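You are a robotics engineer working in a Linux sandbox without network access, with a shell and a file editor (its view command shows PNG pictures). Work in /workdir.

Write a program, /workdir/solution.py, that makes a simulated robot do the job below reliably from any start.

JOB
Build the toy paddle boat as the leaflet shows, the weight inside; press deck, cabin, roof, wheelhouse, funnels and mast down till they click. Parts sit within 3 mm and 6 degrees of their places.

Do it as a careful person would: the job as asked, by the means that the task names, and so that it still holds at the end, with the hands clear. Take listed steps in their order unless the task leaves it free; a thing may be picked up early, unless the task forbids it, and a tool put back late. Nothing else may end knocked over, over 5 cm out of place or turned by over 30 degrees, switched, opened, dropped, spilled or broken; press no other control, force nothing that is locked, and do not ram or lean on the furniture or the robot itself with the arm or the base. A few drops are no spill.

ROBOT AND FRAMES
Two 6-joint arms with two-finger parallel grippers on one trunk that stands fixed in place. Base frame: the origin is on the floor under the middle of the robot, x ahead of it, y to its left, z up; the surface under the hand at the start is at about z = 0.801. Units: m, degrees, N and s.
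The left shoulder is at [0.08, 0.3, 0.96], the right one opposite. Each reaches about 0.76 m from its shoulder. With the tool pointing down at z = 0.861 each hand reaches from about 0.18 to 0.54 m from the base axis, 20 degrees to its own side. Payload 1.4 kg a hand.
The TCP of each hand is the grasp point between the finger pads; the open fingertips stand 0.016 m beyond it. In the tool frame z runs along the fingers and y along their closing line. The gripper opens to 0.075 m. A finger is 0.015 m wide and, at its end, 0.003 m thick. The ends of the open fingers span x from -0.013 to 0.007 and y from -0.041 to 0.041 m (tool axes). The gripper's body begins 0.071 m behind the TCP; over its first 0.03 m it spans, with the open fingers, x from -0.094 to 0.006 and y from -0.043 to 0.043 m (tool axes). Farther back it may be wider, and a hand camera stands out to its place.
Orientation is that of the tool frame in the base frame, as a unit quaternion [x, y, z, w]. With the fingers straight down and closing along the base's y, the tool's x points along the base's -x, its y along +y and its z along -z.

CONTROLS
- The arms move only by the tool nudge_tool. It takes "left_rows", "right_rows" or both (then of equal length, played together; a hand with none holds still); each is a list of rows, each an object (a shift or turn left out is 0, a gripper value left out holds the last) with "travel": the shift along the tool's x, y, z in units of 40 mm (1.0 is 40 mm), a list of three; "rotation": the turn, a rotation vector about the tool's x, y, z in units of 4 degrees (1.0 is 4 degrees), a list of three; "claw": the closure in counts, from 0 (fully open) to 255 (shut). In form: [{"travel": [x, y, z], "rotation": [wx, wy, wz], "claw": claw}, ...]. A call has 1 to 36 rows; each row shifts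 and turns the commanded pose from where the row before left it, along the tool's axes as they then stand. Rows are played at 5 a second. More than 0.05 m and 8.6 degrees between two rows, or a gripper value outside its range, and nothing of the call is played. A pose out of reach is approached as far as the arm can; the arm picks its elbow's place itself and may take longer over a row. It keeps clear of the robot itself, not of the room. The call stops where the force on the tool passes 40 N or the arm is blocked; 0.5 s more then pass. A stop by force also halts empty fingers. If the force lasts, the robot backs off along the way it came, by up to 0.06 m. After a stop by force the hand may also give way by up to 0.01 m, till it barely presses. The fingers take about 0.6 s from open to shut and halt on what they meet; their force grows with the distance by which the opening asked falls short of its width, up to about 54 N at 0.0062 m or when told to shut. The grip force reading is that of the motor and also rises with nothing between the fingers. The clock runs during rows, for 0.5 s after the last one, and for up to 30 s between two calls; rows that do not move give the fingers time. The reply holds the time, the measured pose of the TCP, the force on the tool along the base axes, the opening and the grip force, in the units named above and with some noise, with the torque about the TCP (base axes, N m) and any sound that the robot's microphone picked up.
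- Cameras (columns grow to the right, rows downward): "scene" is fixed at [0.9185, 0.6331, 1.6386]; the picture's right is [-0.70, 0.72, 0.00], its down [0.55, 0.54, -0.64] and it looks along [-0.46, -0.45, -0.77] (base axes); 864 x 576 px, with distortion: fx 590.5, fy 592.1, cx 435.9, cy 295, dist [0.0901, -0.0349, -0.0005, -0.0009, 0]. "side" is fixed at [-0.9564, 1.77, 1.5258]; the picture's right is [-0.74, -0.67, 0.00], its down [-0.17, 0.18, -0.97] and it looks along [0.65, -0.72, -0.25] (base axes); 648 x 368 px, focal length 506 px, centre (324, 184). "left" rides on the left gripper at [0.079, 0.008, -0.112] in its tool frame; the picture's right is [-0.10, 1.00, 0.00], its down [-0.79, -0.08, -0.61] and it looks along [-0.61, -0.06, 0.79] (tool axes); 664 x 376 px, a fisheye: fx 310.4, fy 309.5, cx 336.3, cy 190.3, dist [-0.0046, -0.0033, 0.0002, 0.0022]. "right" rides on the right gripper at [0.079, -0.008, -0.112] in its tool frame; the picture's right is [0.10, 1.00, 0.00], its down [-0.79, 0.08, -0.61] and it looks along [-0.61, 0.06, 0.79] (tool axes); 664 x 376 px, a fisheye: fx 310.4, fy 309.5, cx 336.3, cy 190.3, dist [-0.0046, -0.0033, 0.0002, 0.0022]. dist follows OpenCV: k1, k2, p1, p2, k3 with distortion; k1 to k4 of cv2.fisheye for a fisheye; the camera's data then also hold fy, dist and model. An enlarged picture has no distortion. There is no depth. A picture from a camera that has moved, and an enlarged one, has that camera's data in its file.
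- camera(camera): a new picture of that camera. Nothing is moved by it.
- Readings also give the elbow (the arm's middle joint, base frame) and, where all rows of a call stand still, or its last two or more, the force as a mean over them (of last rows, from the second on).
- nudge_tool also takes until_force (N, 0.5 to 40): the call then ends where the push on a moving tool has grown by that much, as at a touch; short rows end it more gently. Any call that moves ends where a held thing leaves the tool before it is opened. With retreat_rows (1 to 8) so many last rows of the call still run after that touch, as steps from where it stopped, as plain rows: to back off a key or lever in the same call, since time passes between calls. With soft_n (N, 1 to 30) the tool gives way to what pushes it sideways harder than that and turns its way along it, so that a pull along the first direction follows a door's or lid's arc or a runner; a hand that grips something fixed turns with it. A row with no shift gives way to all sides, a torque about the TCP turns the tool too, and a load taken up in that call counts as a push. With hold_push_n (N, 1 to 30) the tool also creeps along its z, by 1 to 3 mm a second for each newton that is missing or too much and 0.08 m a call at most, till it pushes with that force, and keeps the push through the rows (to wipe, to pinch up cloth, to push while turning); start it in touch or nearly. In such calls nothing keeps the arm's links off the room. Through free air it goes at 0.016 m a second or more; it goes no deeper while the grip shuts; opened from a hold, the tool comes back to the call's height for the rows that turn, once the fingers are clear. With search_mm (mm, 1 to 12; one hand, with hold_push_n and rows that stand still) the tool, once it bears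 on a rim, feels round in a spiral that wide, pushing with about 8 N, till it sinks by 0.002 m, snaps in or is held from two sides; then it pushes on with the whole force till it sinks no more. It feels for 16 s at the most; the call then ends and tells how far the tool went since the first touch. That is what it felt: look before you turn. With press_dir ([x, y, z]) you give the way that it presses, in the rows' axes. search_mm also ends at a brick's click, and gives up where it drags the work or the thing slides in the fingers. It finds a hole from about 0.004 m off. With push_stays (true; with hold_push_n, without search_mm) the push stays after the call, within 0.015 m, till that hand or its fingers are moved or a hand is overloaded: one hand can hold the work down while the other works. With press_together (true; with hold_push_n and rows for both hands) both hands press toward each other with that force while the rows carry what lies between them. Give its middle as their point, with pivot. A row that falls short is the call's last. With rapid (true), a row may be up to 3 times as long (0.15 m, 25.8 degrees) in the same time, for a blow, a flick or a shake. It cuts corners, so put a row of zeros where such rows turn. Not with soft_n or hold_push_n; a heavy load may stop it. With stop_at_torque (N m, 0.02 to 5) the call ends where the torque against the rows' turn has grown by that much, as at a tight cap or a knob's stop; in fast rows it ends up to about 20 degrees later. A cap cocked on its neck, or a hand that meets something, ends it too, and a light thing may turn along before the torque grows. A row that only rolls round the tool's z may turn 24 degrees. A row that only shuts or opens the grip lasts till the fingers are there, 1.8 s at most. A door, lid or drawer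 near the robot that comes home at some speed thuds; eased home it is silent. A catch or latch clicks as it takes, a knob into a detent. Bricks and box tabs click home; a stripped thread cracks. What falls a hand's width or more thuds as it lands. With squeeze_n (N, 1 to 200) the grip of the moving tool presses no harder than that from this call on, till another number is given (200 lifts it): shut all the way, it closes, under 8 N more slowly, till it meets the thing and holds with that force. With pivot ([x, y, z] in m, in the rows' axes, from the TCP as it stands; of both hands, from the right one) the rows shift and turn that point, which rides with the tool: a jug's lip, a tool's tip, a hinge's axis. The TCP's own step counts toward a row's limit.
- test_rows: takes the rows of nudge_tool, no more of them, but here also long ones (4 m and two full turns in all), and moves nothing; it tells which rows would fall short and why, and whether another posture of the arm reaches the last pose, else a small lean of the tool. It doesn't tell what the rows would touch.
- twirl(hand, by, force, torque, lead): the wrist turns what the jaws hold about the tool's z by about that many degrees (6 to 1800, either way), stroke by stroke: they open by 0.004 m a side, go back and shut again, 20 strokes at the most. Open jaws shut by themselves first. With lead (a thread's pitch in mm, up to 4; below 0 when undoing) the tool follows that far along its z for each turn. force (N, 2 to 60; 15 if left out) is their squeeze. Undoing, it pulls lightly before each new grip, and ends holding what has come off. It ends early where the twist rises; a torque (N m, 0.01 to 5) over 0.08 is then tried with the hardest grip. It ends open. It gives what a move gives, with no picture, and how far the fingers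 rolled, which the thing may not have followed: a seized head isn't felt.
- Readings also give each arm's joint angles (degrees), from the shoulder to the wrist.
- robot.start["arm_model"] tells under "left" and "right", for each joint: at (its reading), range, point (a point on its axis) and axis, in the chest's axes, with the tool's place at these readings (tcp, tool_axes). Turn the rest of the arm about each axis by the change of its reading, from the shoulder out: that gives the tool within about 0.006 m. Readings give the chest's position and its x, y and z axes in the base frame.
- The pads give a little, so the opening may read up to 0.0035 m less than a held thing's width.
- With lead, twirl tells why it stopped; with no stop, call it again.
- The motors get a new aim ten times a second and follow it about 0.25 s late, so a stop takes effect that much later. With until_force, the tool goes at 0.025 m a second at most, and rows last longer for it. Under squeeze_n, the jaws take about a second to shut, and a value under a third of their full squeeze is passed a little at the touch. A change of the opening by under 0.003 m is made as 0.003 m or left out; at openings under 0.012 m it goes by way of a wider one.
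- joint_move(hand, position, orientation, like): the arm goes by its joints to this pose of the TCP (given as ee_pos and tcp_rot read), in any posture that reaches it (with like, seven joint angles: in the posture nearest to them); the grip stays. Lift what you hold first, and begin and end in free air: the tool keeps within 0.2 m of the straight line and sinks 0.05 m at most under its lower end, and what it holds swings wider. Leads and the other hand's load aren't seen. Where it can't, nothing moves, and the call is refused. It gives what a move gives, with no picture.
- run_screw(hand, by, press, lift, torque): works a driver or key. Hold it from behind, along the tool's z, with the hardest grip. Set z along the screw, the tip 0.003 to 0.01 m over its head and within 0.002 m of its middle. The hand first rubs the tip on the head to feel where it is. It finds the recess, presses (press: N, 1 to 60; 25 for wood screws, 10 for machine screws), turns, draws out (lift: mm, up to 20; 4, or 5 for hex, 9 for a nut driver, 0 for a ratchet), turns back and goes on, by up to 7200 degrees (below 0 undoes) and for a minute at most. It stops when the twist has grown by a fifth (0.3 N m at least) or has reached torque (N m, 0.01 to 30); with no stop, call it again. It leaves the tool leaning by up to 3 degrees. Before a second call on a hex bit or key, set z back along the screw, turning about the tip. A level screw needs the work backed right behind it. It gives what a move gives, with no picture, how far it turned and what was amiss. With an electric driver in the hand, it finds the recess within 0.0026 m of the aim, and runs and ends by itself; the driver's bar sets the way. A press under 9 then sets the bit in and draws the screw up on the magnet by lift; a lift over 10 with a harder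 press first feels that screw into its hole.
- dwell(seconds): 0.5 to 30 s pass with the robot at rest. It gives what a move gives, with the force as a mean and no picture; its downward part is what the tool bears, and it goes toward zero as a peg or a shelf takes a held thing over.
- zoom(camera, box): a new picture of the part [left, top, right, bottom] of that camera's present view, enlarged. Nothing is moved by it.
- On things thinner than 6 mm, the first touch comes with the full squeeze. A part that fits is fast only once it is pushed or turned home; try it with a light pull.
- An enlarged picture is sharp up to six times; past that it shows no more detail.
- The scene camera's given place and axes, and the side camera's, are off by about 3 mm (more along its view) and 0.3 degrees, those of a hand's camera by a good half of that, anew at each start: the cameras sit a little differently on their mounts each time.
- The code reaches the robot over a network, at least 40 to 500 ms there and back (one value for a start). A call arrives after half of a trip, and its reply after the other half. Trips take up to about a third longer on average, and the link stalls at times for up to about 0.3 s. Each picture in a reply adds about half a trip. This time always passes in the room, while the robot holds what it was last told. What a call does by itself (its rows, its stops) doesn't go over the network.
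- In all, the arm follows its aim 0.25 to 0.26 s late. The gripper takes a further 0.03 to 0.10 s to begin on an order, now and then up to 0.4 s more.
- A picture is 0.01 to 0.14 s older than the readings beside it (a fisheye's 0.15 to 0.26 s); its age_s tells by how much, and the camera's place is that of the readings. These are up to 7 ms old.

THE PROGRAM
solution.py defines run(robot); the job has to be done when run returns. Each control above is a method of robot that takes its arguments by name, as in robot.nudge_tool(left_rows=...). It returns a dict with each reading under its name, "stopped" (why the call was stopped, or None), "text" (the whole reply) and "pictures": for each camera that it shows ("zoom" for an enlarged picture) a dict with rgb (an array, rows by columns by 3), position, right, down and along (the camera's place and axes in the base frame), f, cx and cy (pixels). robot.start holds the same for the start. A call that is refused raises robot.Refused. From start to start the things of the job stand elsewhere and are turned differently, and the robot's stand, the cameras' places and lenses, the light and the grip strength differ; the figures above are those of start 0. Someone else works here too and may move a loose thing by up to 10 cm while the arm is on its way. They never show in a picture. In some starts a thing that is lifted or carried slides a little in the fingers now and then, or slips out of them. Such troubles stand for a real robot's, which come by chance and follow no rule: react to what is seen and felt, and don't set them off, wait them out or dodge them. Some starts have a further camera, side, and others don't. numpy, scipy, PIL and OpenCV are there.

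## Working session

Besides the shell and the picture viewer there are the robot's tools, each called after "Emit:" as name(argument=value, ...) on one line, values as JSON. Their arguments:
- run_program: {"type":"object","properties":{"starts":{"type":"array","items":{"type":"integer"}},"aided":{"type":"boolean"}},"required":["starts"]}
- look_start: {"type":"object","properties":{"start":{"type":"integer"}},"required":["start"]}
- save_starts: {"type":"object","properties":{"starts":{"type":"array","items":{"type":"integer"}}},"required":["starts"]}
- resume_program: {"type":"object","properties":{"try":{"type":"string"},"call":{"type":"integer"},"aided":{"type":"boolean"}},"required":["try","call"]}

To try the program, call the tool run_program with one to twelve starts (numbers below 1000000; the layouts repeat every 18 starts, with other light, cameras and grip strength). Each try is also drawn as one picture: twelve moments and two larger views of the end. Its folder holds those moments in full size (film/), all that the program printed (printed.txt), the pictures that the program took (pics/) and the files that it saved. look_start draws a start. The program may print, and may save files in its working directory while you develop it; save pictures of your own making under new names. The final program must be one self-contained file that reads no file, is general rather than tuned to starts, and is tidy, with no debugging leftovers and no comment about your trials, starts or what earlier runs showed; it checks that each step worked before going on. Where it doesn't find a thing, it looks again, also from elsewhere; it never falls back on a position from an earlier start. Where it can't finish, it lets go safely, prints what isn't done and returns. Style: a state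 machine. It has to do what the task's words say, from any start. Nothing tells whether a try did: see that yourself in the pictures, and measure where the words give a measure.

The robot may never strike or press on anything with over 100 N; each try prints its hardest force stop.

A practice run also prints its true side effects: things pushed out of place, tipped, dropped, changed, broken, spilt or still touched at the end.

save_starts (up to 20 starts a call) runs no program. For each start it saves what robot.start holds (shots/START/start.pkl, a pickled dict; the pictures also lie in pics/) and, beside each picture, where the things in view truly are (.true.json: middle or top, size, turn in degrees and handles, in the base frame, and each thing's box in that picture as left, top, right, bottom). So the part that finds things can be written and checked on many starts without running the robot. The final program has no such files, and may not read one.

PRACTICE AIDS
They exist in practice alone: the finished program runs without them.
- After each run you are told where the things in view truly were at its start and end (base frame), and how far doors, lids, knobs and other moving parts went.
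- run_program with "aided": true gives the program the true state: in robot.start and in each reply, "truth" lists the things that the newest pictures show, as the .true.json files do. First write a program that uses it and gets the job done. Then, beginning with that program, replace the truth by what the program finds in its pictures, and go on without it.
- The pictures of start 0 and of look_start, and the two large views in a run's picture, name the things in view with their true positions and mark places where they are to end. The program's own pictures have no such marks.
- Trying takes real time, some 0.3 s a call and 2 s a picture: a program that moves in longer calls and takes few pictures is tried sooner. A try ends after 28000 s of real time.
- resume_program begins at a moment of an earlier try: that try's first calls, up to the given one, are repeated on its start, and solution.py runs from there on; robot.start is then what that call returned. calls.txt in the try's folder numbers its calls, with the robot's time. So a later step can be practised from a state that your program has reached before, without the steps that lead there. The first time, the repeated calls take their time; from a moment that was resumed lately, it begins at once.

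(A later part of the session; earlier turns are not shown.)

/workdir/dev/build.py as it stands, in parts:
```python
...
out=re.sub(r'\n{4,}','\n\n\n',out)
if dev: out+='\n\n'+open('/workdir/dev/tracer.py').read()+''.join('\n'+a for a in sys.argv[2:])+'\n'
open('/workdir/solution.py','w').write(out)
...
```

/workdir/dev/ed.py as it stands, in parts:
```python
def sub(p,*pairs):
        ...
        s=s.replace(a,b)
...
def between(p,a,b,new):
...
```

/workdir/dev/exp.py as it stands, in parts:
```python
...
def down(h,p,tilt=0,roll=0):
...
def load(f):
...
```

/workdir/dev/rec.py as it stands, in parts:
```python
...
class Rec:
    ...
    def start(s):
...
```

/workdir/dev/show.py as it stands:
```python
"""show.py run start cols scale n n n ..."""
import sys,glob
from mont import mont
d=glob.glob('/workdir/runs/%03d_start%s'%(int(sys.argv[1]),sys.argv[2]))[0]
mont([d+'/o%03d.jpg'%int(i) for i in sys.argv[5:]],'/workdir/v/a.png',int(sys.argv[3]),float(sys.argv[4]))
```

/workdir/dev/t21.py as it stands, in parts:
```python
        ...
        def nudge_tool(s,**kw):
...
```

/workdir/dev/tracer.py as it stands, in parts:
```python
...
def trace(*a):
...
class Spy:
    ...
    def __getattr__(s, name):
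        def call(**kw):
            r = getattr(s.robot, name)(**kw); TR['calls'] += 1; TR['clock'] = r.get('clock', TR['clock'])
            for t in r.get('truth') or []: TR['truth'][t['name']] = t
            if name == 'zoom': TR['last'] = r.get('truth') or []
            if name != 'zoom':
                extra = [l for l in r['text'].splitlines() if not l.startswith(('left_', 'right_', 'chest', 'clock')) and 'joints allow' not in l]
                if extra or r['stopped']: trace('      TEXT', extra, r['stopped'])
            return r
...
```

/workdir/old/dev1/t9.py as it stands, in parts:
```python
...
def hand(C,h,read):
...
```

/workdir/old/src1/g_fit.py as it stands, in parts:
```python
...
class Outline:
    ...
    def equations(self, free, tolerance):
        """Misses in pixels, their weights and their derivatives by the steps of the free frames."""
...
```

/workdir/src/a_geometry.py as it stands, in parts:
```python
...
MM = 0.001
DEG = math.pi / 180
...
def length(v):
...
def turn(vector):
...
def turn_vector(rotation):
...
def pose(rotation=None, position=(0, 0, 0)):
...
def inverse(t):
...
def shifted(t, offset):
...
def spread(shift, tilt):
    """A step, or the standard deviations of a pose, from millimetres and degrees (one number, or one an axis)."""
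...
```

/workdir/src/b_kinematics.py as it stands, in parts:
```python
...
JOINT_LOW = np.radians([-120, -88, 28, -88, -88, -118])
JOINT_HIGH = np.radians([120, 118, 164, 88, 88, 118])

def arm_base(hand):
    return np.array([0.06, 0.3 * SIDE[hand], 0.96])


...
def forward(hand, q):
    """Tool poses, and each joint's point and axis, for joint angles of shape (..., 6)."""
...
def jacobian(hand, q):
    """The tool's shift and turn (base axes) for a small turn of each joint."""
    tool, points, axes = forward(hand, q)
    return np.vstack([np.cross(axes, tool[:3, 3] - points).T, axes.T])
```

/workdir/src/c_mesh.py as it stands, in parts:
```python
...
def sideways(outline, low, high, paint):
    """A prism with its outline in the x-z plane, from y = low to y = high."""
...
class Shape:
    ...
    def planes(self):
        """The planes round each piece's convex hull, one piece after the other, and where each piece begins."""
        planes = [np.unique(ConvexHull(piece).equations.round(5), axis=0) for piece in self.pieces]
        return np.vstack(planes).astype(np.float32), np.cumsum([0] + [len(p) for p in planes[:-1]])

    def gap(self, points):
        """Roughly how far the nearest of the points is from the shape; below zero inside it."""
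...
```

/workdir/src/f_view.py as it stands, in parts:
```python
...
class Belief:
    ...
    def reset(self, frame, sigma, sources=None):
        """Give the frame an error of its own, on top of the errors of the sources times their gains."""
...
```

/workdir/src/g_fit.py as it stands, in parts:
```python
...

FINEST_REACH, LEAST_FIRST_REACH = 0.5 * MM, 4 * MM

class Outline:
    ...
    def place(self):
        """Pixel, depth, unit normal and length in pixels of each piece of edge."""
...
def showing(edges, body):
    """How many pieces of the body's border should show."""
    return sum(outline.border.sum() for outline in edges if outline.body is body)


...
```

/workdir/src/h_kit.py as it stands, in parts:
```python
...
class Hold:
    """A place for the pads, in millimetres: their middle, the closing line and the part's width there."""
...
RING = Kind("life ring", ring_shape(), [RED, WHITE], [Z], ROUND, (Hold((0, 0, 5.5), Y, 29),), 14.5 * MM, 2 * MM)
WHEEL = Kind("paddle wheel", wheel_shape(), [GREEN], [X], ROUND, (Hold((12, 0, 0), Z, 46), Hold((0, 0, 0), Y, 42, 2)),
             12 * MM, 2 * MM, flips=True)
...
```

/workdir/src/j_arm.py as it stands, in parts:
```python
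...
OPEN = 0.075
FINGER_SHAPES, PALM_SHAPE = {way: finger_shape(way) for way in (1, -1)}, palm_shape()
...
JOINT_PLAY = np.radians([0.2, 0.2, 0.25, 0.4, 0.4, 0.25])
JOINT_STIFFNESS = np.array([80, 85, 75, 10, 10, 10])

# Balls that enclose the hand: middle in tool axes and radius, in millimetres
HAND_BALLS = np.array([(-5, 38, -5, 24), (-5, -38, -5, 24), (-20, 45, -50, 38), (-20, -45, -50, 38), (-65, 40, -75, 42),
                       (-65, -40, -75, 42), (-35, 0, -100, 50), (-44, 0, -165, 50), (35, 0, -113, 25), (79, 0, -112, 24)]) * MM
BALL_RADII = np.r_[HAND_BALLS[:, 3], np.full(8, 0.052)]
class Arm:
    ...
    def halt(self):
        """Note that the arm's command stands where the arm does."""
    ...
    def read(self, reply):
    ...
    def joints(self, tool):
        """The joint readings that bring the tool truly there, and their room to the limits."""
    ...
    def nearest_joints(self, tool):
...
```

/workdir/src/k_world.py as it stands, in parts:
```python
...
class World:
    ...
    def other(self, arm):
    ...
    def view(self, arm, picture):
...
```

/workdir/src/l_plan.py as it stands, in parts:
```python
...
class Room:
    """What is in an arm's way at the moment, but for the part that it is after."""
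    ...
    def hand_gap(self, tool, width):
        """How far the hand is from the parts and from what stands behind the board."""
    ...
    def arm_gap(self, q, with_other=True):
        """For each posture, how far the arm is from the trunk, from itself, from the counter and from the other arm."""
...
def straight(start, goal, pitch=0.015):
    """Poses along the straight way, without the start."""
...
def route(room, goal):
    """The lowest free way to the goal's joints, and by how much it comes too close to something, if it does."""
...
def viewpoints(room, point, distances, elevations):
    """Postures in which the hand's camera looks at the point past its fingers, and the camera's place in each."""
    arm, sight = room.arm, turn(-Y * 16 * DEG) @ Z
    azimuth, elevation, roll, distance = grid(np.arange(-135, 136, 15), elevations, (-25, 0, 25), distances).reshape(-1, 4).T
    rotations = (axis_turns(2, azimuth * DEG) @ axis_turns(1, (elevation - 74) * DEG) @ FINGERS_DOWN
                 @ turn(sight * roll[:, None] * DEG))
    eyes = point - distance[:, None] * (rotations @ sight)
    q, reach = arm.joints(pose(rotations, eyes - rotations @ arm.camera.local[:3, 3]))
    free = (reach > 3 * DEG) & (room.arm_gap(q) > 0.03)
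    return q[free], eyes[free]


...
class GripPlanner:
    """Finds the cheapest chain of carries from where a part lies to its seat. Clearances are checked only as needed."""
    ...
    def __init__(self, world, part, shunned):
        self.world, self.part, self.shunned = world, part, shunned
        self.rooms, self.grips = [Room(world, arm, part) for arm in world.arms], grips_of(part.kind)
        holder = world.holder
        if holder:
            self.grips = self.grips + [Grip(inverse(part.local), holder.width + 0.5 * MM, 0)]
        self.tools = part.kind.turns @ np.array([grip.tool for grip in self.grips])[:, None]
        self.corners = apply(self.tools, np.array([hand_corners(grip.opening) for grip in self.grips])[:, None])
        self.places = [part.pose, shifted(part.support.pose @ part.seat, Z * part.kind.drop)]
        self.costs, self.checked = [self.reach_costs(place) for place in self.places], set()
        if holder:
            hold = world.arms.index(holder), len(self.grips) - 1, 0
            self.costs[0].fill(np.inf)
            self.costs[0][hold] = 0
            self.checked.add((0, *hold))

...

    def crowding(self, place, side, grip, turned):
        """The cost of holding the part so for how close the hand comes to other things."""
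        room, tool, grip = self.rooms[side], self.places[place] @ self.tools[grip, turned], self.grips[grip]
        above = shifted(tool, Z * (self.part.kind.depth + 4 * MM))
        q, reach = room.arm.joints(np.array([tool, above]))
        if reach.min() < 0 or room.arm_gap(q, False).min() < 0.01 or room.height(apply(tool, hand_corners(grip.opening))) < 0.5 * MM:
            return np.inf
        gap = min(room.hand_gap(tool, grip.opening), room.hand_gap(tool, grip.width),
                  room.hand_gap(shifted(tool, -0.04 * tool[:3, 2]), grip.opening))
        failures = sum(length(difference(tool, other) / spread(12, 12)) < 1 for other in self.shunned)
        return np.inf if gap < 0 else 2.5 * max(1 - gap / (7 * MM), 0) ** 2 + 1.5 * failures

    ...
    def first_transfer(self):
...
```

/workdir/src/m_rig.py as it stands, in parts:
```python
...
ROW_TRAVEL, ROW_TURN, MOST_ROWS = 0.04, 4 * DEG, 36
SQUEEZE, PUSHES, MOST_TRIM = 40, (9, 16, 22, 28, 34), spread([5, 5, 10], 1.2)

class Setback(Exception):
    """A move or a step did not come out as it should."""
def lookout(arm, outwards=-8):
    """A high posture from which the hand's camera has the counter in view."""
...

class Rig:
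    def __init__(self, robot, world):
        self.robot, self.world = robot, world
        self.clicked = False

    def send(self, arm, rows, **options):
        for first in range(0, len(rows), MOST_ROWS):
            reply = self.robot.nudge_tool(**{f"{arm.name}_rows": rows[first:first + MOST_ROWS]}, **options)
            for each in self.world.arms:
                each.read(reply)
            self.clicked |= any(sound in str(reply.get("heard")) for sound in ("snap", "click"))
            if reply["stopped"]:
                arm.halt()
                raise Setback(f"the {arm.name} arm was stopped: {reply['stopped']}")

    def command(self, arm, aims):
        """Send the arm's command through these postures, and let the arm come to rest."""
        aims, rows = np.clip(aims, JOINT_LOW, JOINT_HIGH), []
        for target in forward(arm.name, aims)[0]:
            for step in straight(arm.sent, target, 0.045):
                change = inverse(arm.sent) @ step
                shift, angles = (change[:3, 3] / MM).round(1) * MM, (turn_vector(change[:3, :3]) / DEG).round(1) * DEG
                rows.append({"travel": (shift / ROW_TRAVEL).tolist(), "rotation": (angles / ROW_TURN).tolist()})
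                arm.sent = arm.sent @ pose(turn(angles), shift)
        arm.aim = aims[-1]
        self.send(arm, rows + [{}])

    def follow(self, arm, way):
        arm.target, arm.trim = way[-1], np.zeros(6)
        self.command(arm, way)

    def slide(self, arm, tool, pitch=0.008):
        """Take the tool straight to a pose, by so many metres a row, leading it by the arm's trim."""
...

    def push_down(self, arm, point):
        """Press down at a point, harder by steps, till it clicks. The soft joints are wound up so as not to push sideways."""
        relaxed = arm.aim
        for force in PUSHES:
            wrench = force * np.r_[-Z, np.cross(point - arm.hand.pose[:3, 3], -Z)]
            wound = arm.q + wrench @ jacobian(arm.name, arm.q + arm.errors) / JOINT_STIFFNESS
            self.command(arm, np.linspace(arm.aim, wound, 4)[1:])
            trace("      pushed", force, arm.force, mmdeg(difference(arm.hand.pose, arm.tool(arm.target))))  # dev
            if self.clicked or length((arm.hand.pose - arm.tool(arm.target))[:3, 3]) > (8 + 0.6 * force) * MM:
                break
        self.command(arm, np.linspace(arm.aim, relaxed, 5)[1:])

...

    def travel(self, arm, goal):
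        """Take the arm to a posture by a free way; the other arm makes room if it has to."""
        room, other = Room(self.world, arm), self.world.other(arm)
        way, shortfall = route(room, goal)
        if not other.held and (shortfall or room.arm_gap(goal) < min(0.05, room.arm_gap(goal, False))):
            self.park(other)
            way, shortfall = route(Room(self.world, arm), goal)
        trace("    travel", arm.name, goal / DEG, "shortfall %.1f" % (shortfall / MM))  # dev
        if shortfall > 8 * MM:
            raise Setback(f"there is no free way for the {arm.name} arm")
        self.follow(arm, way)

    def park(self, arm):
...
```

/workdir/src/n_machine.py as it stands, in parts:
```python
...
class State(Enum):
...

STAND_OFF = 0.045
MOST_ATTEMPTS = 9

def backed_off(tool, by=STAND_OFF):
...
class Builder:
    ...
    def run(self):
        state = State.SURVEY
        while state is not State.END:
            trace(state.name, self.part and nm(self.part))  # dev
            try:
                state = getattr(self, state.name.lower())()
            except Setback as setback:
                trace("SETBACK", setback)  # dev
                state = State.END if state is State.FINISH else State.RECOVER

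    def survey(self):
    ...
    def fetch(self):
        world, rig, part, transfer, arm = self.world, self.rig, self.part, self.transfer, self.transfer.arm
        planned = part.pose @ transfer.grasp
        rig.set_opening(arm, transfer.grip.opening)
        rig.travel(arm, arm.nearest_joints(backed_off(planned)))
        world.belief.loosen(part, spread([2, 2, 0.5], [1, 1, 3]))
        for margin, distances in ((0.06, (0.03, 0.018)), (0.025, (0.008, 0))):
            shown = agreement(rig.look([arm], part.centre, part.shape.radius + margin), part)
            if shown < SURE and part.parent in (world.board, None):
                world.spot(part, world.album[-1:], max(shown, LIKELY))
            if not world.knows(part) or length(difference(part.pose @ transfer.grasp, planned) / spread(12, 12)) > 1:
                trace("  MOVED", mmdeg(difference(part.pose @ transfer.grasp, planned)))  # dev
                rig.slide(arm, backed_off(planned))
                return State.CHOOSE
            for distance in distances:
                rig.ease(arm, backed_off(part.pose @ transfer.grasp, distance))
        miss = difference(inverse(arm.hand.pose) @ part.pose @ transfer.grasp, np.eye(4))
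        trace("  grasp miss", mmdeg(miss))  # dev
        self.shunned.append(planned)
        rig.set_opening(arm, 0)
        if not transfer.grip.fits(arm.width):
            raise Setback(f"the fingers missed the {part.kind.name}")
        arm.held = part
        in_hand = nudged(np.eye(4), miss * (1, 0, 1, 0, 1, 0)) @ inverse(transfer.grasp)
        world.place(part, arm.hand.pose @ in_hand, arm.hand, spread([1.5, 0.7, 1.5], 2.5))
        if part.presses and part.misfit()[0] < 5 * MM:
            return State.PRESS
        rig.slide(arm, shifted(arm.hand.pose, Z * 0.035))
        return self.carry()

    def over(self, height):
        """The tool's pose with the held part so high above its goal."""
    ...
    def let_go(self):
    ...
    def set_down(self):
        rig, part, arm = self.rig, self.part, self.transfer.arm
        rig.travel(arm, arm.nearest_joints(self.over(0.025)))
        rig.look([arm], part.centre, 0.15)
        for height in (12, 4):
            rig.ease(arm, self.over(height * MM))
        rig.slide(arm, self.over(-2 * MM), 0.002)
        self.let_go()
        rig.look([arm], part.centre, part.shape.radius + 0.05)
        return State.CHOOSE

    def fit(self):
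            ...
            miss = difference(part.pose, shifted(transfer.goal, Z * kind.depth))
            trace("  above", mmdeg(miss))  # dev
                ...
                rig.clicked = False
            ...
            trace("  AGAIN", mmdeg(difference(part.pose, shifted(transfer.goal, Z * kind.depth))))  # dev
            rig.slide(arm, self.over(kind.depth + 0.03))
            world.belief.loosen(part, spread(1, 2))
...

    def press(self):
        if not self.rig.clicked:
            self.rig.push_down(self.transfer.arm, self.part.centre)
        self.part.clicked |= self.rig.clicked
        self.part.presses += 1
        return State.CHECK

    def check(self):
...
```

```bash
cd /workdir/dev
cat > /tmp/e.py <<'EOF'
from ed import *
sub('c_mesh.py','''        planes = [np.unique(ConvexHull(piece).equations.round(5), axis=0) for piece in self.pieces]
''','''        planes = [np.unique(ConvexHull(piece).equations.round(5), axis=0)
                  for piece in self.pieces if np.linalg.matrix_rank(piece - piece[0], 1e-6) == 3]
''')
sub('h_kit.py','(Hold((12, 0, 0), Z, 46), Hold','(Hold((16, 0, 0), Z, 46), Hold')
sub('b_kinematics.py','''    return np.vstack([np.cross(axes, tool[:3, 3] - points).T, axes.T])
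''','''    return np.vstack([np.cross(axes, tool[:3, 3] - points).T, axes.T])


def wind_up(hand, q):
    """By how much each joint's command has to lead the joint for the tool to press straight down with one newton."""
    tool, points, axes = forward(hand, q)
    return -np.cross(axes, tool[..., None, :3, 3] - points)[..., 2] / JOINT_STIFFNESS
''','''

def arm_base''','''JOINT_STIFFNESS = np.array([80, 85, 75, 10, 10, 10])
MOST_WIND_UP, FIRM_PUSH = 17 * DEG, 30


def arm_base''')
sub('j_arm.py','JOINT_STIFFNESS = np.array([80, 85, 75, 10, 10, 10])\n','')
sub('l_plan.py','''        if holder:
            hold = world''','''        if part.kind.clicks:
            self.costs[1] += self.press_costs()
        if holder:
            hold = world''','''    def crowding(''','''    def press_costs(self):
        """A wrist that is bent too far can't press the part home: then the part has to be taken anew on its seat."""
        tools = self.places[1] @ self.tools
        strain = np.array([abs(wind_up(arm.name, arm.joints(tools)[0])).max(-1) for arm in self.world.arms]) * FIRM_PUSH / MOST_WIND_UP
        return np.where(strain < 1, 2 * strain**2, strain * (10 if self.part.presses else 3))

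    def crowding(''','(room.arm_gap(q) > 0.03)','(room.arm_gap(q) > 0.045)')
between('m_rig.py','    def send(','    def follow','''    def send(self, arm, rows, **options):
        cut_short = False
        for first in range(0, len(rows), MOST_ROWS):
            reply = self.robot.nudge_tool(**{f"{arm.name}_rows": rows[first:first + MOST_ROWS]}, **options)
            for each in self.world.arms:
                each.read(reply)
            self.clicked |= any(sound in str(reply.get("heard")) for sound in ("snap", "click"))
            cut_short |= "short by" in reply["text"]
            if reply["stopped"]:
                arm.halt()
                raise Setback(f"the {arm.name} arm was {reply['stopped']}")
        if cut_short:
            arm.halt()

    def command(self, arm, aims):
        """Send the arm's command through these postures, and let the arm come to rest."""
        aims = np.clip(aims, JOINT_LOW, JOINT_HIGH)
        (rows, arm.sent), arm.aim = rows_through(arm, aims), aims[-1]
        self.send(arm, rows + [{}])

    def allows(self, arm, aims):
        return "short by" not in self.robot.test_rows(**{f"{arm.name}_rows": rows_through(arm, aims)[0]})["text"]

''')
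sub('m_rig.py','class Rig:','''def rows_through(arm, aims):
    """The rows that take the command through these postures, rounded as the robot plays them, and where they leave it."""
    rows, sent = [], arm.sent
    for target in forward(arm.name, aims)[0]:
        for step in straight(sent, target, 0.045):
            change = inverse(sent) @ step
            shift, angles = (change[:3, 3] / MM).round(1) * MM, (turn_vector(change[:3, :3]) / DEG).round(1) * DEG
            rows.append({"travel": (shift / ROW_TRAVEL).tolist(), "rotation": (angles / ROW_TURN).tolist()})
            sent = sent @ pose(turn(angles), shift)
    return rows, sent


class Rig:''','(9, 16, 22, 28, 34), spread([5, 5, 10], 1.2)','(9, 15, 20, 25, 30, 34), spread([8, 8, 12], 1.5)')
between('m_rig.py','    def push_down(','    def travel','''    def withdraw(self, arm, tool):
        """Take the tool up to a pose; on the way up it trails lower than on the way down."""
        arm.trim = spread([0, 0, 5], 0)
        self.slide(arm, tool)

    def push_down(self, arm):
        """Press down, harder by steps, till it clicks. The soft joints are wound up so as not to push sideways."""
        relaxed, top = arm.aim, arm.hand.pose[:3, 3]
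        for force in PUSHES:
            lead = wind_up(arm.name, arm.q + arm.errors)
            force = min(force, MOST_WIND_UP / abs(lead).max())
            aims = np.linspace(arm.aim, np.clip(arm.q + force * lead, JOINT_LOW, JOINT_HIGH), 4)[1:]
            if self.clicked or not self.allows(arm, aims):
                break
            self.command(arm, aims)
            trace("      pushed %.0f" % force, arm.force, (arm.hand.pose[:3, 3] - top) / MM, "lead %.0f" % (force * abs(lead).max() / DEG))  # dev
            if force not in PUSHES or length(arm.hand.pose[:3, 3] - top) > (8 + 0.6 * force) * MM:
                break
        self.command(arm, np.linspace(arm.aim, relaxed, 6)[1:])

    def set_opening(self, arm, opening):
        if abs(arm.width - opening) > 2 * MM:
            self.send(arm, [{"claw": round(255 * (1 - opening / OPEN))}], squeeze_n=SQUEEZE)
            trace("      opening", opening / MM, arm.width / MM)  # dev
        if arm.width < opening - 5 * MM:
            self.send(arm, [{}] * 3)
            self.send(arm, [{"claw": round(255 * (1 - (arm.width - MM) / OPEN))}])

''')
sub('n_machine.py','''        if not self.rig.clicked:
            self.rig.push_down(self.transfer.arm, self.part.centre)
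        self.part.clicked |= self.rig.clicked
        self.part.presses += 1
        return State.CHECK
''','''        world, rig, arm = self.world, self.rig, self.transfer.arm
        self.part.presses += 1
        room, wound = Room(world, arm), arm.q + FIRM_PUSH * wind_up(arm.name, arm.q)
        if room.arm_gap(wound) < min(0.03, room.arm_gap(wound, False)):
            rig.park(world.other(arm))
            self.eyes = [arm]
        rig.push_down(arm)
        return State.CHECK
''','''        self.let_go()
        edges =''','''        part.clicked |= self.rig.clicked and part.kind.clicks
        self.let_go()
        edges =''','''                state = State.END if state is State.FINISH else State.RECOVER
''','''                state = AFTER_SETBACK.get(state, State.RECOVER)
''','STAND_OFF = 0.045\n','AFTER_SETBACK = {State.PRESS: State.CHECK, State.FINISH: State.END}\nSTAND_OFF = 0.045\n',
'rig.slide(arm, backed_off(','rig.withdraw(arm, backed_off(','rig.slide(arm, shifted(arm.hand.pose, Z * 0.0','rig.withdraw(arm, shifted(arm.hand.pose, Z * 0.0','rig.slide(arm, self.over(kind.depth + 0.03))','rig.withdraw(arm, self.over(kind.depth + 0.03))',
'''            return State.PRESS
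        rig''','''            self.eyes, rig.clicked = [arm], False
            return State.PRESS
        rig''')
sub('g_fit.py','''    """How many pieces of the body's border should show."""
    return sum(outline.border.sum() for outline in edges if outline.body is body)
''','''    """How many pieces of the body's border should show from near by."""
    return sum(outline.border.sum() for outline in edges if outline.body is body and length(outline.view.eye - body.centre) < NEAR)
''','FINEST_REACH, LEAST_FIRST_REACH = 0.5 * MM, 4 * MM','FINEST_REACH, LEAST_FIRST_REACH, NEAR = 0.5 * MM, 4 * MM, 0.36')
sub('/workdir/dev/tracer.py',"'chest', 'clock'))","'chest', 'clock', 'stops so'))")
EOF
PYTHONPATH=. python /tmp/e.py; python build.py dev
```

```text
2147 lines
```

Emit:
run_program(starts=[3,5], aided=true)

```text
start 3: the program ran to its end; ended at 445 s after 296 calls; force stops 0; side effects: pb funnel1 is still touched; picture: runs/016_start3/film.png
truly, at the start (base frame, m): boat hull middle [0.411, -0.018, 0.837], turned -88.0 degrees; metal weight middle [0.321, 0.042, 0.82], turned -179.0 degrees; paddle wheel middle [0.35, 0.266, 0.831], turned -88.0 degrees; green flag middle [0.405, 0.14, 0.818], turned -126.0 degrees; life ring middle [0.302, 0.11, 0.814], turned -32.0 degrees; boat deck middle [0.45, 0.263, 0.819], turned -88.0 degrees; boat cabin middle [0.478, -0.203, 0.826], turned -88.0 degrees; cabin roof middle [0.506, -0.436, 0.823], turned 113.0 degrees; boat wheelhouse middle [0.409, -0.257, 0.824], turned 4.0 degrees; orange funnel middle [0.38, -0.434, 0.819], turned 85.0 degrees; orange funnel middle [0.497, -0.128, 0.819], turned -80.0 degrees; boat mast middle [0.38, -0.391, 0.85], turned -88.0 degrees; spare toothbrush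 head middle [0.561, 0.286, 0.839], turned -88.0 degrees; spare toothbrush head middle [0.562, 0.256, 0.839], turned -88.0 degrees; tweezers middle [0.568, 0.362, 0.804], turned -8.0 degrees; dabber dish middle [0.593, -0.298, 0.892], slid to -0.0 (shut 0.0, open 0.004)
truly, at the end (base frame, m): boat hull middle [0.399, -0.087, 0.837], turned -87.0 degrees; metal weight middle [0.4, -0.099, 0.844], turned -87.0 degrees; paddle wheel middle [0.395, 0.011, 0.847], turned 93.0 degrees; green flag middle [0.405, 0.14, 0.818], turned -126.0 degrees; life ring middle [0.396, -0.037, 0.855], turned 113.0 degrees; boat deck middle [0.4, -0.108, 0.855], turned -87.0 degrees; boat cabin middle [0.399, -0.099, 0.867], turned 93.0 degrees; cabin roof middle [0.399, -0.099, 0.891], turned 93.0 degrees; boat wheelhouse middle [0.398, -0.079, 0.905], turned -87.0 degrees; orange funnel middle [0.38, -0.434, 0.819], turned 45.0 degrees; orange funnel middle [0.336, 0.464, 1.069], turned 30.0 degrees; boat mast middle [0.38, -0.391, 0.85], turned -88.0 degrees; pacifier middle [0.564, 0.471, 0.824], turned -88.0 degrees; dabber dish middle [0.593, -0.298, 0.892], slid to -0.0 (shut 0.0, open 0.004); dental retainer middle [0.574, 0.563, 0.807], turned -68.0 degrees; gel pot lid middle [0.597, -0.408, 0.828], turned -88.0 degrees
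truly, parts that move: dabber dish slides from 0 (shut) to 4 (open) mm: -0 at the start, -0 to -0 on the way, -0 at the end; nail care drawer slides from 0 (shut) to 425 (open) mm: 0 at the start, 0 to 0 on the way, 0 at the end

start 5: the program ran to its end; ended at 400 s after 219 calls; force stops 0; side effects: pb deck is still touched; picture: runs/016_start5/film.png
truly, at the start (base frame, m): boat hull middle [0.347, -0.153, 0.831], turned -57.0 degrees; metal weight middle [0.321, 0.093, 0.814], turned 52.0 degrees; paddle wheel middle [0.327, 0.156, 0.825], turned -93.0 degrees; green flag middle [0.385, 0.278, 0.812], turned 51.0 degrees; life ring middle [0.396, 0.008, 0.808], turned -173.0 degrees; boat deck middle [0.426, 0.144, 0.813], turned -93.0 degrees; boat cabin middle [0.394, -0.352, 0.82], turned -48.0 degrees; cabin roof middle [0.362, -0.539, 0.817], turned -102.0 degrees; boat wheelhouse middle [0.31, 0.003, 0.818], turned -115.0 degrees; orange funnel middle [0.251, -0.435, 0.813], turned -70.0 degrees; orange funnel middle [0.263, -0.517, 0.813], turned 4.0 degrees; boat mast middle [0.298, -0.502, 0.844], turned -93.0 degrees; dabber dish middle [0.518, -0.428, 0.885], slid to -0.0 (shut 0.0, open 0.004); boat work board middle [0.357, -0.134, 0.804], turned -93.0 degrees; polish remover dabber middle [0.518, -0.428, 0.837], turned -93.0 degrees; pacifier middle [0.558, 0.341, 0.818], turned -93.0 degrees
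truly, at the end (base frame, m): boat hull middle [0.348, -0.188, 0.831], turned -95.0 degrees; metal weight middle [0.347, -0.201, 0.838], turned 85.0 degrees; paddle wheel middle [0.327, 0.156, 0.825], turned -93.0 degrees; green flag middle [0.385, 0.278, 0.812], turned 51.0 degrees; life ring middle [0.396, 0.008, 0.808], turned -173.0 degrees; boat deck middle [0.332, -0.462, 1.069], turned -31.0 degrees; boat cabin middle [0.395, -0.355, 0.82], turned -47.0 degrees; cabin roof middle [0.362, -0.539, 0.817], turned -102.0 degrees; boat wheelhouse middle [0.31, 0.003, 0.818], turned -115.0 degrees; orange funnel middle [0.251, -0.434, 0.813], turned -30.0 degrees; orange funnel middle [0.263, -0.517, 0.813], turned -38.0 degrees; boat mast middle [0.297, -0.501, 0.844], turned -93.0 degrees; dabber dish middle [0.518, -0.428, 0.885], slid to -0.0 (shut 0.0, open 0.004); polish remover dabber middle [0.518, -0.428, 0.837], turned -93.0 degrees; gel pot lid middle [0.512, -0.538, 0.822], turned -93.0 degrees; gel polish pot middle [0.512, -0.538, 0.806], turned -93.0 degrees
truly, parts that move: dabber dish slides from 0 (shut) to 4 (open) mm: -0 at the start, -0 to -0 on the way, -0 at the end; nail care drawer slides from 0 (shut) to 425 (open) mm: 0 at the start, 0 to 0 on the way, 0 at the end
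```

```bash
cd /workdir; X=' move | look | aim | travel |opening|CHOOSE| CHECK |PRESS| FIT|grasp miss|pushed (9|15) '; dev/lg 16 3 CHOOSE "$X" | cut -c1-140 | head -75
```

```text
 32 c16 p8 FETCH weight
 62 c30 p10 amiss [('hull', (0.05))]
 62 c30 p10 amiss [('hull', (0.1))]
 62 c30 p12 in hand [ 0.2 -0 0.5 0.6 0.5 0.4]
 62 c30 p12 SETBACK the boat is not where it was
 62 c30 p12 RECOVER weight
 66 c32 p12 SEARCH weight
 74 c35 p13 spot hull ('0.76', ([ -6.9, -81.8, 0.5]), ([-0., -0., 1.]))
 81 c39 p15 in hand [ 0.7 0.1 -1.4 -0.1 -0 -0.3]
 88 c47 p19 above [-0.1 0.8 4 -0.1 0.2 0 ]
 91 c49 p19 down [ 0.2 0.1 5.6 0.2 -0.2 -0.1]
 94 c53 p21 CHECKED weight False 0.83 [-0.1 0.4 0 0.1 0.1 -0.4] ('true', [([11 , 0.8, 7 , 0 , 0 ])])
 94 c53 p21 FETCH deck
 126 c68 p25 in hand [-0.6 0 0.2 0.1 -0.1 0 ]
 133 c76 p29 above [ 0.8 -0.9 5.1 -0.3 -0.3 0.5]
 138 c79 p29 down [ 0.2 0.1 3.3 0.2 -0.2 -0.5]
 138 c80 p29 TEXT ['every row is in reach'] None
 139 c82 p29 TEXT ['every row is in reach'] None
 141 c84 p29 TEXT ['every row is in reach'] None
 142 c85 p29 pushed 20 [ 2 -1.4 18.8] [-3.1 4.4 -8 ] lead 7
 142 c86 p29 TEXT ['every row is in reach'] None
 144 c87 p29 TEXT ['heard: snap'] None
 144 c87 p29 pushed 25 [ 0.5 0.9 23.1] [-4.1 4.6 -9.9] lead 9
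 149 c92 p31 CHECKED deck True 0.96 [ 0.5 -0.1 0.4 -0.1 -0 -0.2] ('true', [([21 , -0.4, 18 , 0 , 0 ])])
 149 c92 p31 FETCH ring
 182 c107 p35 in hand [ 3.1 0.1 -1.3 -0.3 -0.8 6.8]
 189 c115 p39 above [ 1.6 -0.2 3.9 -0 -0.1 0.2]
 189 c115 p39 AGAIN [ 1.6 -0.2 3.9 -0 -0.1 0.2]
 191 c116 p39 in hand [ 3.1 0.1 -1.3 -0.2 -0.7 6.8]
 197 c124 p43 above [ 0.4 -0.9 3.8 0 -0.2 0.2]
 200 c126 p43 down [-0.4 -0.1 2.7 -0 0.2 0.3]
 203 c130 p45 CHECKED ring False 0.50 [ 0.2 0.1 0.6 -0.3 -0.2 -0.1] ('true', [([ -49 , -0.1, 18 , -160 , 0 ])])
 203 c130 p45 FETCH wheel
 242 c146 p49 in hand [ 1.3 -0.1 -2.4 0.2 0.5 -0.1]
 249 c154 p53 above [-1.3 -0.2 2.6 -0.2 0.2 -0.2]
 249 c154 p53 AGAIN [-1.3 -0.2 2.6 -0.2 0.2 -0.2]
 251 c155 p53 in hand [ 1.3 -0.1 -2.4 0.3 0.5 -0.1]
 257 c163 p57 above [ 0.2 -0.4 4.9 -0.2 -0.2 -0.2]
 261 c166 p57 down [ 0.7 -0.6 3.5 -0.1 -0.2 -0.1]
 264 c170 p59 CHECKED wheel False 0.78 [ 1.1 -0.2 -0.1 0.3 0 -0.1] ('true', [([ -98 , 0.7, 10 , -180 , 34 ])])
 264 c170 p59 FETCH cabin
 277 c174 p59 amiss [('hull', (0.41))]
 298 c185 p63 in hand [ 0.3 0.2 -1.4 -0.1 0.1 0.2]
 305 c193 p67 above [-0.3 0.5 4 0 -0.1 0.3]
 308 c195 p67 down [ 0 0.3 3.4 0.1 -0 0.1]
 308 c196 p67 TEXT ['every row is in reach'] None
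 310 c198 p67 TEXT ['every row is in reach'] None
 312 c200 p67 TEXT ['every row is in reach'] None
 313 c201 p67 TEXT ['heard: snap'] None
 313 c201 p67 pushed 20 [-1.4 -2.8 18.8] [-0.7 -0.7 -4.5] lead 5
 318 c206 p69 CHECKED cabin True 0.55 [-0.1 0.1 0.2 0 0 0.2] ('true', [([ 12 , 0.8, 31 , -180 , 0 ])])
 318 c206 p69 FETCH roof
 340 c220 p73 in hand [-0.4 -0.2 -0.4 0.4 -0.7 -0.1]
 347 c228 p77 above [-0.2 -0.3 2.7 -0.1 -0 -0.1]
 350 c230 p77 down [-0 -0.1 2.4 -0.1 0.1 -0.1]
 350 c231 p77 TEXT ['every row is in reach'] None
 352 c233 p77 TEXT ['every row is in reach'] None
 353 c235 p77 TEXT ['every row is in reach'] None
 355 c236 p77 TEXT ['heard: snap'] None
 355 c236 p77 pushed 20 [ 0.7 1.3 20.1] [-0.8 -1.4 -3.9] lead 5
 359 c241 p79 CHECKED roof True 0.84 [ 0.1 -0.8 0.1 -0.7 0.1 -0.1] ('true', [([ 12 , -0.2, 54 , -180 , 0 ])])
 359 c241 p79 FETCH wheelho
 367 c244 p79 amiss [('hull', (0.39))]
 385 c255 p83 in hand [ 0.3 -0.1 -2.8 -0.5 -0.3 -0.8]
 392 c263 p87 above [-0 0.5 3.8 -0.2 -0 -0.1]
 395 c265 p87 down [ 0 0.5 3.5 -0.1 -0.1 -0.2]
 395 c266 p87 TEXT ['every row is in reach'] None
 397 c268 p87 TEXT ['every row is in reach'] None
 398 c270 p87 TEXT ['every row is in reach'] None
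 400 c271 p87 TEXT ['heard: snap, pop'] None
 400 c271 p87 pushed 20 [-2.2 -0.6 18.2] [-0.6 -1.1 -5.1] lead 5
 402 c272 p87 TEXT ['heard: snap'] None
 405 c276 p89 CHECKED wheelho True 0.70 [-0.2 -0 0.2 0 -0.2 -0.7] ('true', [([-8 , 0.1, 68 , -1 , 0 ])])
 405 c276 p89 FETCH funnel
 418 c283 p91 spot funnel None
```

```bash
cd /workdir; X=' move | look | aim |opening|CHOOSE| CHECK |PRESS| FIT|pushed (9|15) '; dev/lg 16 5 CHOOSE "$X" | cut -c1-140 | head -50
```

```text
 26 c16 p8 SEARCH weight
 37 c18 p9 spot mast ('0.28', ([125.9, 99.9, 10.6]), ([ 0.9, 0.4, -0.1]))
 48 c21 p10 spot mast ('0.23', ([127.3, 107.2, 10.7]), ([ 0.9, 0.4, -0.1]))
 54 c23 p11 spot mast ('0.30', ([113 , -20.1, 24.8]), ([ 0.9, 0.4, -0.3]))
 60 c25 p12 spot mast ('0.63', ([ -40.6, -374.3, -0.7]), ([-0., 0., 1.]))
 60 c25 p12 FETCH weight
 62 c26 p12 travel right [ 50.1 50.1 56.8 74.8 0.9 -87.8] shortfall 0.0
 72 c33 p14 grasp miss [ 0.1 -0.8 1.5 0.1 0.1 0.1]
 76 c35 p14 travel right [25.4 23.8 94.3 63.1 1.4 8.8] shortfall 0.0
 84 c39 p14 amiss [('hull', (0.05))]
 84 c39 p14 amiss [('hull', (0.06))]
 84 c39 p16 in hand [-1.2 0.2 -1.5 0 0.7 0.1]
 84 c39 p16 SETBACK the boat is not where it was
 84 c39 p16 RECOVER weight
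 87 c41 p16 SEARCH weight
 96 c44 p17 spot hull ('0.77', ([-20.1, -85.9, 0.2]), ([-0., -0., 1.]))
 96 c44 p17 travel right [ 17.8 15.3 107 58.9 1.3 15.5] shortfall 0.0
 106 c48 p19 in hand [ 0.6 -0 -1 -0.2 -0.3 -0.1]
 112 c56 p23 above [-0.3 -0.3 3 -0 -0.1 -0.2]
 115 c58 p23 down [ 0.1 -0.1 7 -0 -0.2 -0.2]
 118 c62 p25 CHECKED weight False 0.80 [-0.4 0.1 0.1 0.3 -0.3 -0.1] ('true', [([ 11.7, -0.4, 7 , -180 , 0 ])])
 118 c62 p25 FETCH deck
 120 c63 p25 travel left [-10.9 27 98.2 49.9 -32.7 -82.6] shortfall 0.0
 129 c70 p27 grasp miss [-0.2 -0.4 -0.1 0.1 -0.3 -0 ]
 136 c73 p27 travel left [-61.5 65 28 62.8 -0.4 3.2] shortfall 1.5
 140 c74 p27 NO VIEWPOINT right 0
 140 c75 p28 in hand [ 0.4 -0 -0.4 -0 -0.1 -0.1]
 147 c81 p30 above [-0.6 -0.6 5.1 -0.4 -0.1 -0 ]
 151 c84 p30 AGAIN [ 0.6 -1 -0.4 -1.1 -0.5 -0.1]
 153 c85 p30 in hand [ 0.4 -0 -0.4 0 0 -0.1]
 165 c91 p32 above [-6.8 8.9 0.1 -0.4 0.8 -0.2]
 165 c91 p32 AGAIN [-6.8 8.9 0.1 -0.4 0.8 -0.2]
 169 c92 p32 in hand [-0.3 -0.1 -0.1 0.2 -3.2 -0.3]
 196 c98 p34 above [-10.5 15.9 0.4 -0.4 0.6 0.1]
 196 c98 p34 AGAIN [-10.5 15.9 0.4 -0.4 0.6 0.1]
 200 c99 p34 in hand [-1 -0.1 -0.2 0.2 -5.2 -0.3]
 224 c105 p36 above [-6.5 8.9 -2.1 2.8 1.7 0.5]
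 224 c105 p36 AGAIN [-6.5 8.9 -2.1 2.8 1.7 0.5]
 226 c106 p36 SETBACK the deck does not go onto its seat
 226 c106 p36 RECOVER deck
 229 c108 p36 travel left [-61.3 69.2 28 67 -2 0.1] shortfall 0.0
 231 c109 p36 NO VIEWPOINT right 0
 231 c110 p37 in hand [ 0.2 -0 -0 -0.1 0.6 0 ]
 241 c116 p39 above [-1.2 -0.5 5.2 -0.3 -0 -0.3]
 241 c116 p39 AGAIN [-1.2 -0.5 5.2 -0.3 -0 -0.3]
 243 c117 p39 in hand [ 0.2 -0 0 -0 0.4 0.1]
 252 c123 p41 above [-0.4 1.2 0.1 0.2 0.2 0 ]
 256 c126 p41 AGAIN [ 1.1 -1 -0.3 -0.6 -0.3 0.1]
 258 c127 p41 in hand [ 0.4 -0 0.1 0 1.4 0 ]
 263 c133 p43 above [-0.6 0.6 2.8 0.1 -0 0.1]
```

```bash
cd /workdir; sed -i "s/if name != 'zoom':/if name not in ('zoom', 'test_rows') or name == 'test_rows' and 'every row' not in r['text']:/" dev/tracer.py; X=' move |CHOOSE| CHECK |PRESS| FIT|pushed (9|15) '; dev/lg 16 3 'FETCH funnel' "$X" | cut -c1-160 | head -30; grep -h TEXT runs/016_start5/out.txt | cut -c1-250 | head -3
```

```text
 405 c276 p89 FETCH funnel
 407 c277 p89 opening 34.60000000000001 35.1
 411 c278 p89 travel left [-34.8 58.2 51.5 41.1 -31.7 -37.4] shortfall 0.0
 414 c280 p90 look board 0.75/41 hull 0.57/58 deck 0.57/69 cabin 0.21/104 roof 0.12/39 funnel 0.56/103 funnel 0.35/0 mast 0.81/0
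 418 c283 p91 look board 0.78/43 funnel 0.47/79 funnel 0.13/0
 418 c283 p91 spot funnel None
 422 c285 p91 grasp miss [-0.3 -1.7 0.5 0.3 0.1 0 ]
 423 c286 p91 opening 0.0 18.1
 425 c287 p91 travel left [ -67.9 58.5 36.6 79.5 43.1 -101.4] shortfall 25.5
 425 c287 p91 SETBACK there is no free way for the left arm
 425 c287 p91 RECOVER funnel
 428 c289 p91 travel left [ -67.9 58.5 36.6 79.5 43.1 -101.4] shortfall 22.9
 428 c289 p91 SETBACK there is no free way for the left arm
 428 c289 p91 RECOVER funnel
 431 c291 p91 travel left [ -67.9 58.5 36.6 79.5 43.1 -101.4] shortfall 16.0
 431 c291 p91 SETBACK there is no free way for the left arm
 431 c291 p91 RECOVER funnel
 435 c293 p91 travel left [ -67.9 58.5 36.6 79.5 43.1 -101.4] shortfall 16.6
 435 c293 p91 SETBACK there is no free way for the left arm
 435 c293 p91 RECOVER funnel
 439 c295 p91 travel left [ -67.9 58.5 36.6 79.5 43.1 -101.4] shortfall 15.8
 439 c295 p91 SETBACK there is no free way for the left arm
 439 c295 p91 RECOVER funnel
 439 c295 p91 FINISH funnel
 445 c296 p91 cpu 25
```

```bash
cd /workdir/dev; cat > rw.py <<'EOF'
"""restore(run,start,n) -> World as it was after picture n"""
import sys,pickle,glob; sys.path.insert(0,'/workdir/src')
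from n_machine import *
np.set_printoptions(precision=1,suppress=True,linewidth=200)
def records(run,start):
    f=open('/workdir/runs/%03d_start%d/looks.pkl'%(run,start),'rb'); out=[]
    while True:
        try: out.append(pickle.load(f))
        except EOFError: return out
def restore(run,start,n=9999):
    s=pickle.load(open('/workdir/shots/%d/start.pkl'%(start%18),'rb'))
    w=World(s); r=[r for r in records(run,start) if r['n']<=n][-1]
    for a,d in zip(w.arms,r['arms']):
        a.q,a.width=d['q'],d['width']; a.base.local,a.offsets.local,a.play.local,a.camera.local,a.hand.local=d['base'],d['offsets'],d['play'],d['camera'],d['hand']; a.halt()
        for way,f in zip(FINGER_SHAPES,a.fingers): f.local=pose(position=way*Y*a.width/2)
    w.board.local=r['board']; w.belief.reset(w.board,spread(1,.1))
    for p,(name,where,done,held) in zip(w.parts,r['parts']):
        if where is None: continue
        arm=min(w.arms,key=lambda a:length(a.hand.pose[:3,3]-where[:3,3]))
        w.place(p,where,arm.hand if held else p.support if done else w.board,spread(1,1)); p.done=done
        if held: arm.held=p
    return w
EOF
cat > t22.py <<'EOF'
from rw import *
import time
w=restore(16,3); part=w.parts[8]
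t=GripPlanner(w,part,[]).first_transfer(); arm=t.arm
arm.q=arm.nearest_joints(shifted(part.pose@t.grasp,Z*.035)); arm.hand.local=arm.tool(arm.q); arm.width=t.grip.width; arm.held=part; part.parent=arm.hand; part.local=inverse(t.grasp)
o=w.other(arm); o.q=lookout(o,30)
goal=arm.nearest_joints(shifted(t.goal,Z*.0445)@t.grasp); room=Room(w,arm)
t0=time.time(); way,s=route(room,goal); print(s,time.time()-t0,arm.q/DEG)
for q in way: print(q/DEG,arm.tool(q)[:3,3]/MM,'%.0f %.0f %.0f'%(room.gap(q)/MM,room.arm_gap(q)/MM,room.hand_gap(arm.tool(q),arm.width)/MM))
EOF
timeout 100 python t22.py; timeout 60 python show.py 16 3 3 0.6 89 90 91
```

```text
0.020894448280334474 0.2673215866088867 [-37.3  67.   33.7  48.6 -30.5 -35.2]
[-37.3  68.   28.4  52.9 -30.5 -35.2] [ 504.3 -115.7  877.6] 14 190 14
[-37.3  72.   28.   60.4 -30.5 -35.2] [476.9 -93.9 830. ] -5 182 -5
[-37.2  71.9  28.   63.5 -30.5 -35.2] [467.3 -86.3 828.3] -5 179 -4
[-37.2  70.4  28.   65.1 -30.5 -35.2] [465.  -84.6 841.7] -6 177 -6
[-37.2  68.9  28.   66.6 -30.6 -35.3] [462.5 -82.8 854.7] -3 175 -1
[-37.2  67.4  28.   68.1 -30.6 -35.3] [459.9 -80.7 867.4] -1 172 0
[-37.2  66.   28.   69.5 -30.6 -35.3] [457.  -78.5 879.7] 1 168 1
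[-37.2  64.6  28.   70.9 -30.6 -35.3] [453.9 -76.2 891.7] -0 164 -0
[-37.1  63.2  28.   72.3 -30.6 -35.3] [450.7 -73.8 903.3] 0 159 0
[-37.1  61.9  28.   73.6 -30.6 -35.3] [447.4 -71.2 914.6] 4 155 4
[-37.1  60.6  28.   75.  -30.6 -35.4] [443.9 -68.6 925.4] 1 151 1
[-37.1  59.3  28.   76.3 -30.6 -35.4] [440.4 -65.9 936. ] 3 147 3
[-37.1  58.1  28.   77.5 -30.6 -35.4] [436.7 -63.1 946.1] 8 143 12
[-37.   56.8  28.   78.7 -30.6 -35.4] [433.  -60.2 955.9] 13 139 21
[-37.   55.7  28.   79.9 -30.6 -35.4] [429.2 -57.3 965.3] 20 136 23
[-37.   54.5  28.   81.1 -30.7 -35.5] [425.4 -54.4 974.3] 23 132 23
[-37.   53.4  28.   82.2 -30.7 -35.5] [421.6 -51.5 983. ] 23 129 23
[-39.8  52.6  28.   85.3 -24.  -41.5] [412.  -46.5 981.3] 23 128 23
[-42.6  52.   28.   88.  -17.2 -47.4] [404.  -42.2 980.5] 23 130 23
[-45.6  51.7  28.   88.  -10.4 -53.3] [404.5 -46.2 982.2] 23 140 23
[-48.6  51.7  28.   88.   -3.6 -59.1] [404.7 -51.3 985. ] 23 149 23
[-51.7  51.9  28.   88.    3.2 -64.9] [404.5 -57.6 988.8] 23 149 23
[-54.6  52.2  28.   88.    9.9 -70.7] [403.7 -65.1 993.5] 23 139 23
[-57.5  52.8  28.   88.   16.6 -76.6] [402.2 -73.7 999.2] 23 129 23
[-60.3  53.5  28.   88.   23.3 -82.6] [ 399.8  -83.4 1005.7] 23 111 23
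[-62.9  54.3  28.   88.   29.9 -88.8] [ 396.6  -94.  1012.9] 23 93 23
[-65.4  55.2  28.   88.   36.6 -95.2] [ 392.4 -105.3 1020.7] 23 75 23
[ -67.6   56.1   28.    88.    43.2 -101.8] [ 387.3 -117.3 1029.1] 23 58 23
[ -67.7   57.3   28.    88.    43.2 -101.8] [ 387.7 -118.6 1018.7] 23 60 23
[ -67.7   58.6   28.    88.    43.2 -101.8] [ 388.1 -119.6 1008. ] 23 61 23
[ -67.7   59.8   28.    88.    43.2 -101.7] [ 388.4 -120.5  996.9] 23 62 23
[ -67.8   61.2   28.    88.    43.2 -101.7] [ 388.6 -121.2  985.6] 23 63 23
[ -67.8   62.5   28.    88.    43.2 -101.6] [ 388.7 -121.6  974. ] 18 63 23
[ -67.8   63.9   28.    88.    43.2 -101.6] [ 388.8 -121.8  962. ] 11 64 23
[ -67.9   65.3   28.    88.    43.2 -101.5] [ 388.7 -121.7  949.8] 7 65 18
[ -67.9   64.9   28.    88.    43.2 -101.5] [ 388.4 -121.9  953.3] 11 64 21
[ -67.9   60.    30.6   84.    43.2 -101.4] [ 389.8 -127.7  985.2] 23 62 23
[ -67.9   58.4   36.9   79.3   43.2 -101.4] [ 389.8 -127.7  971. ] 20 62 23
```

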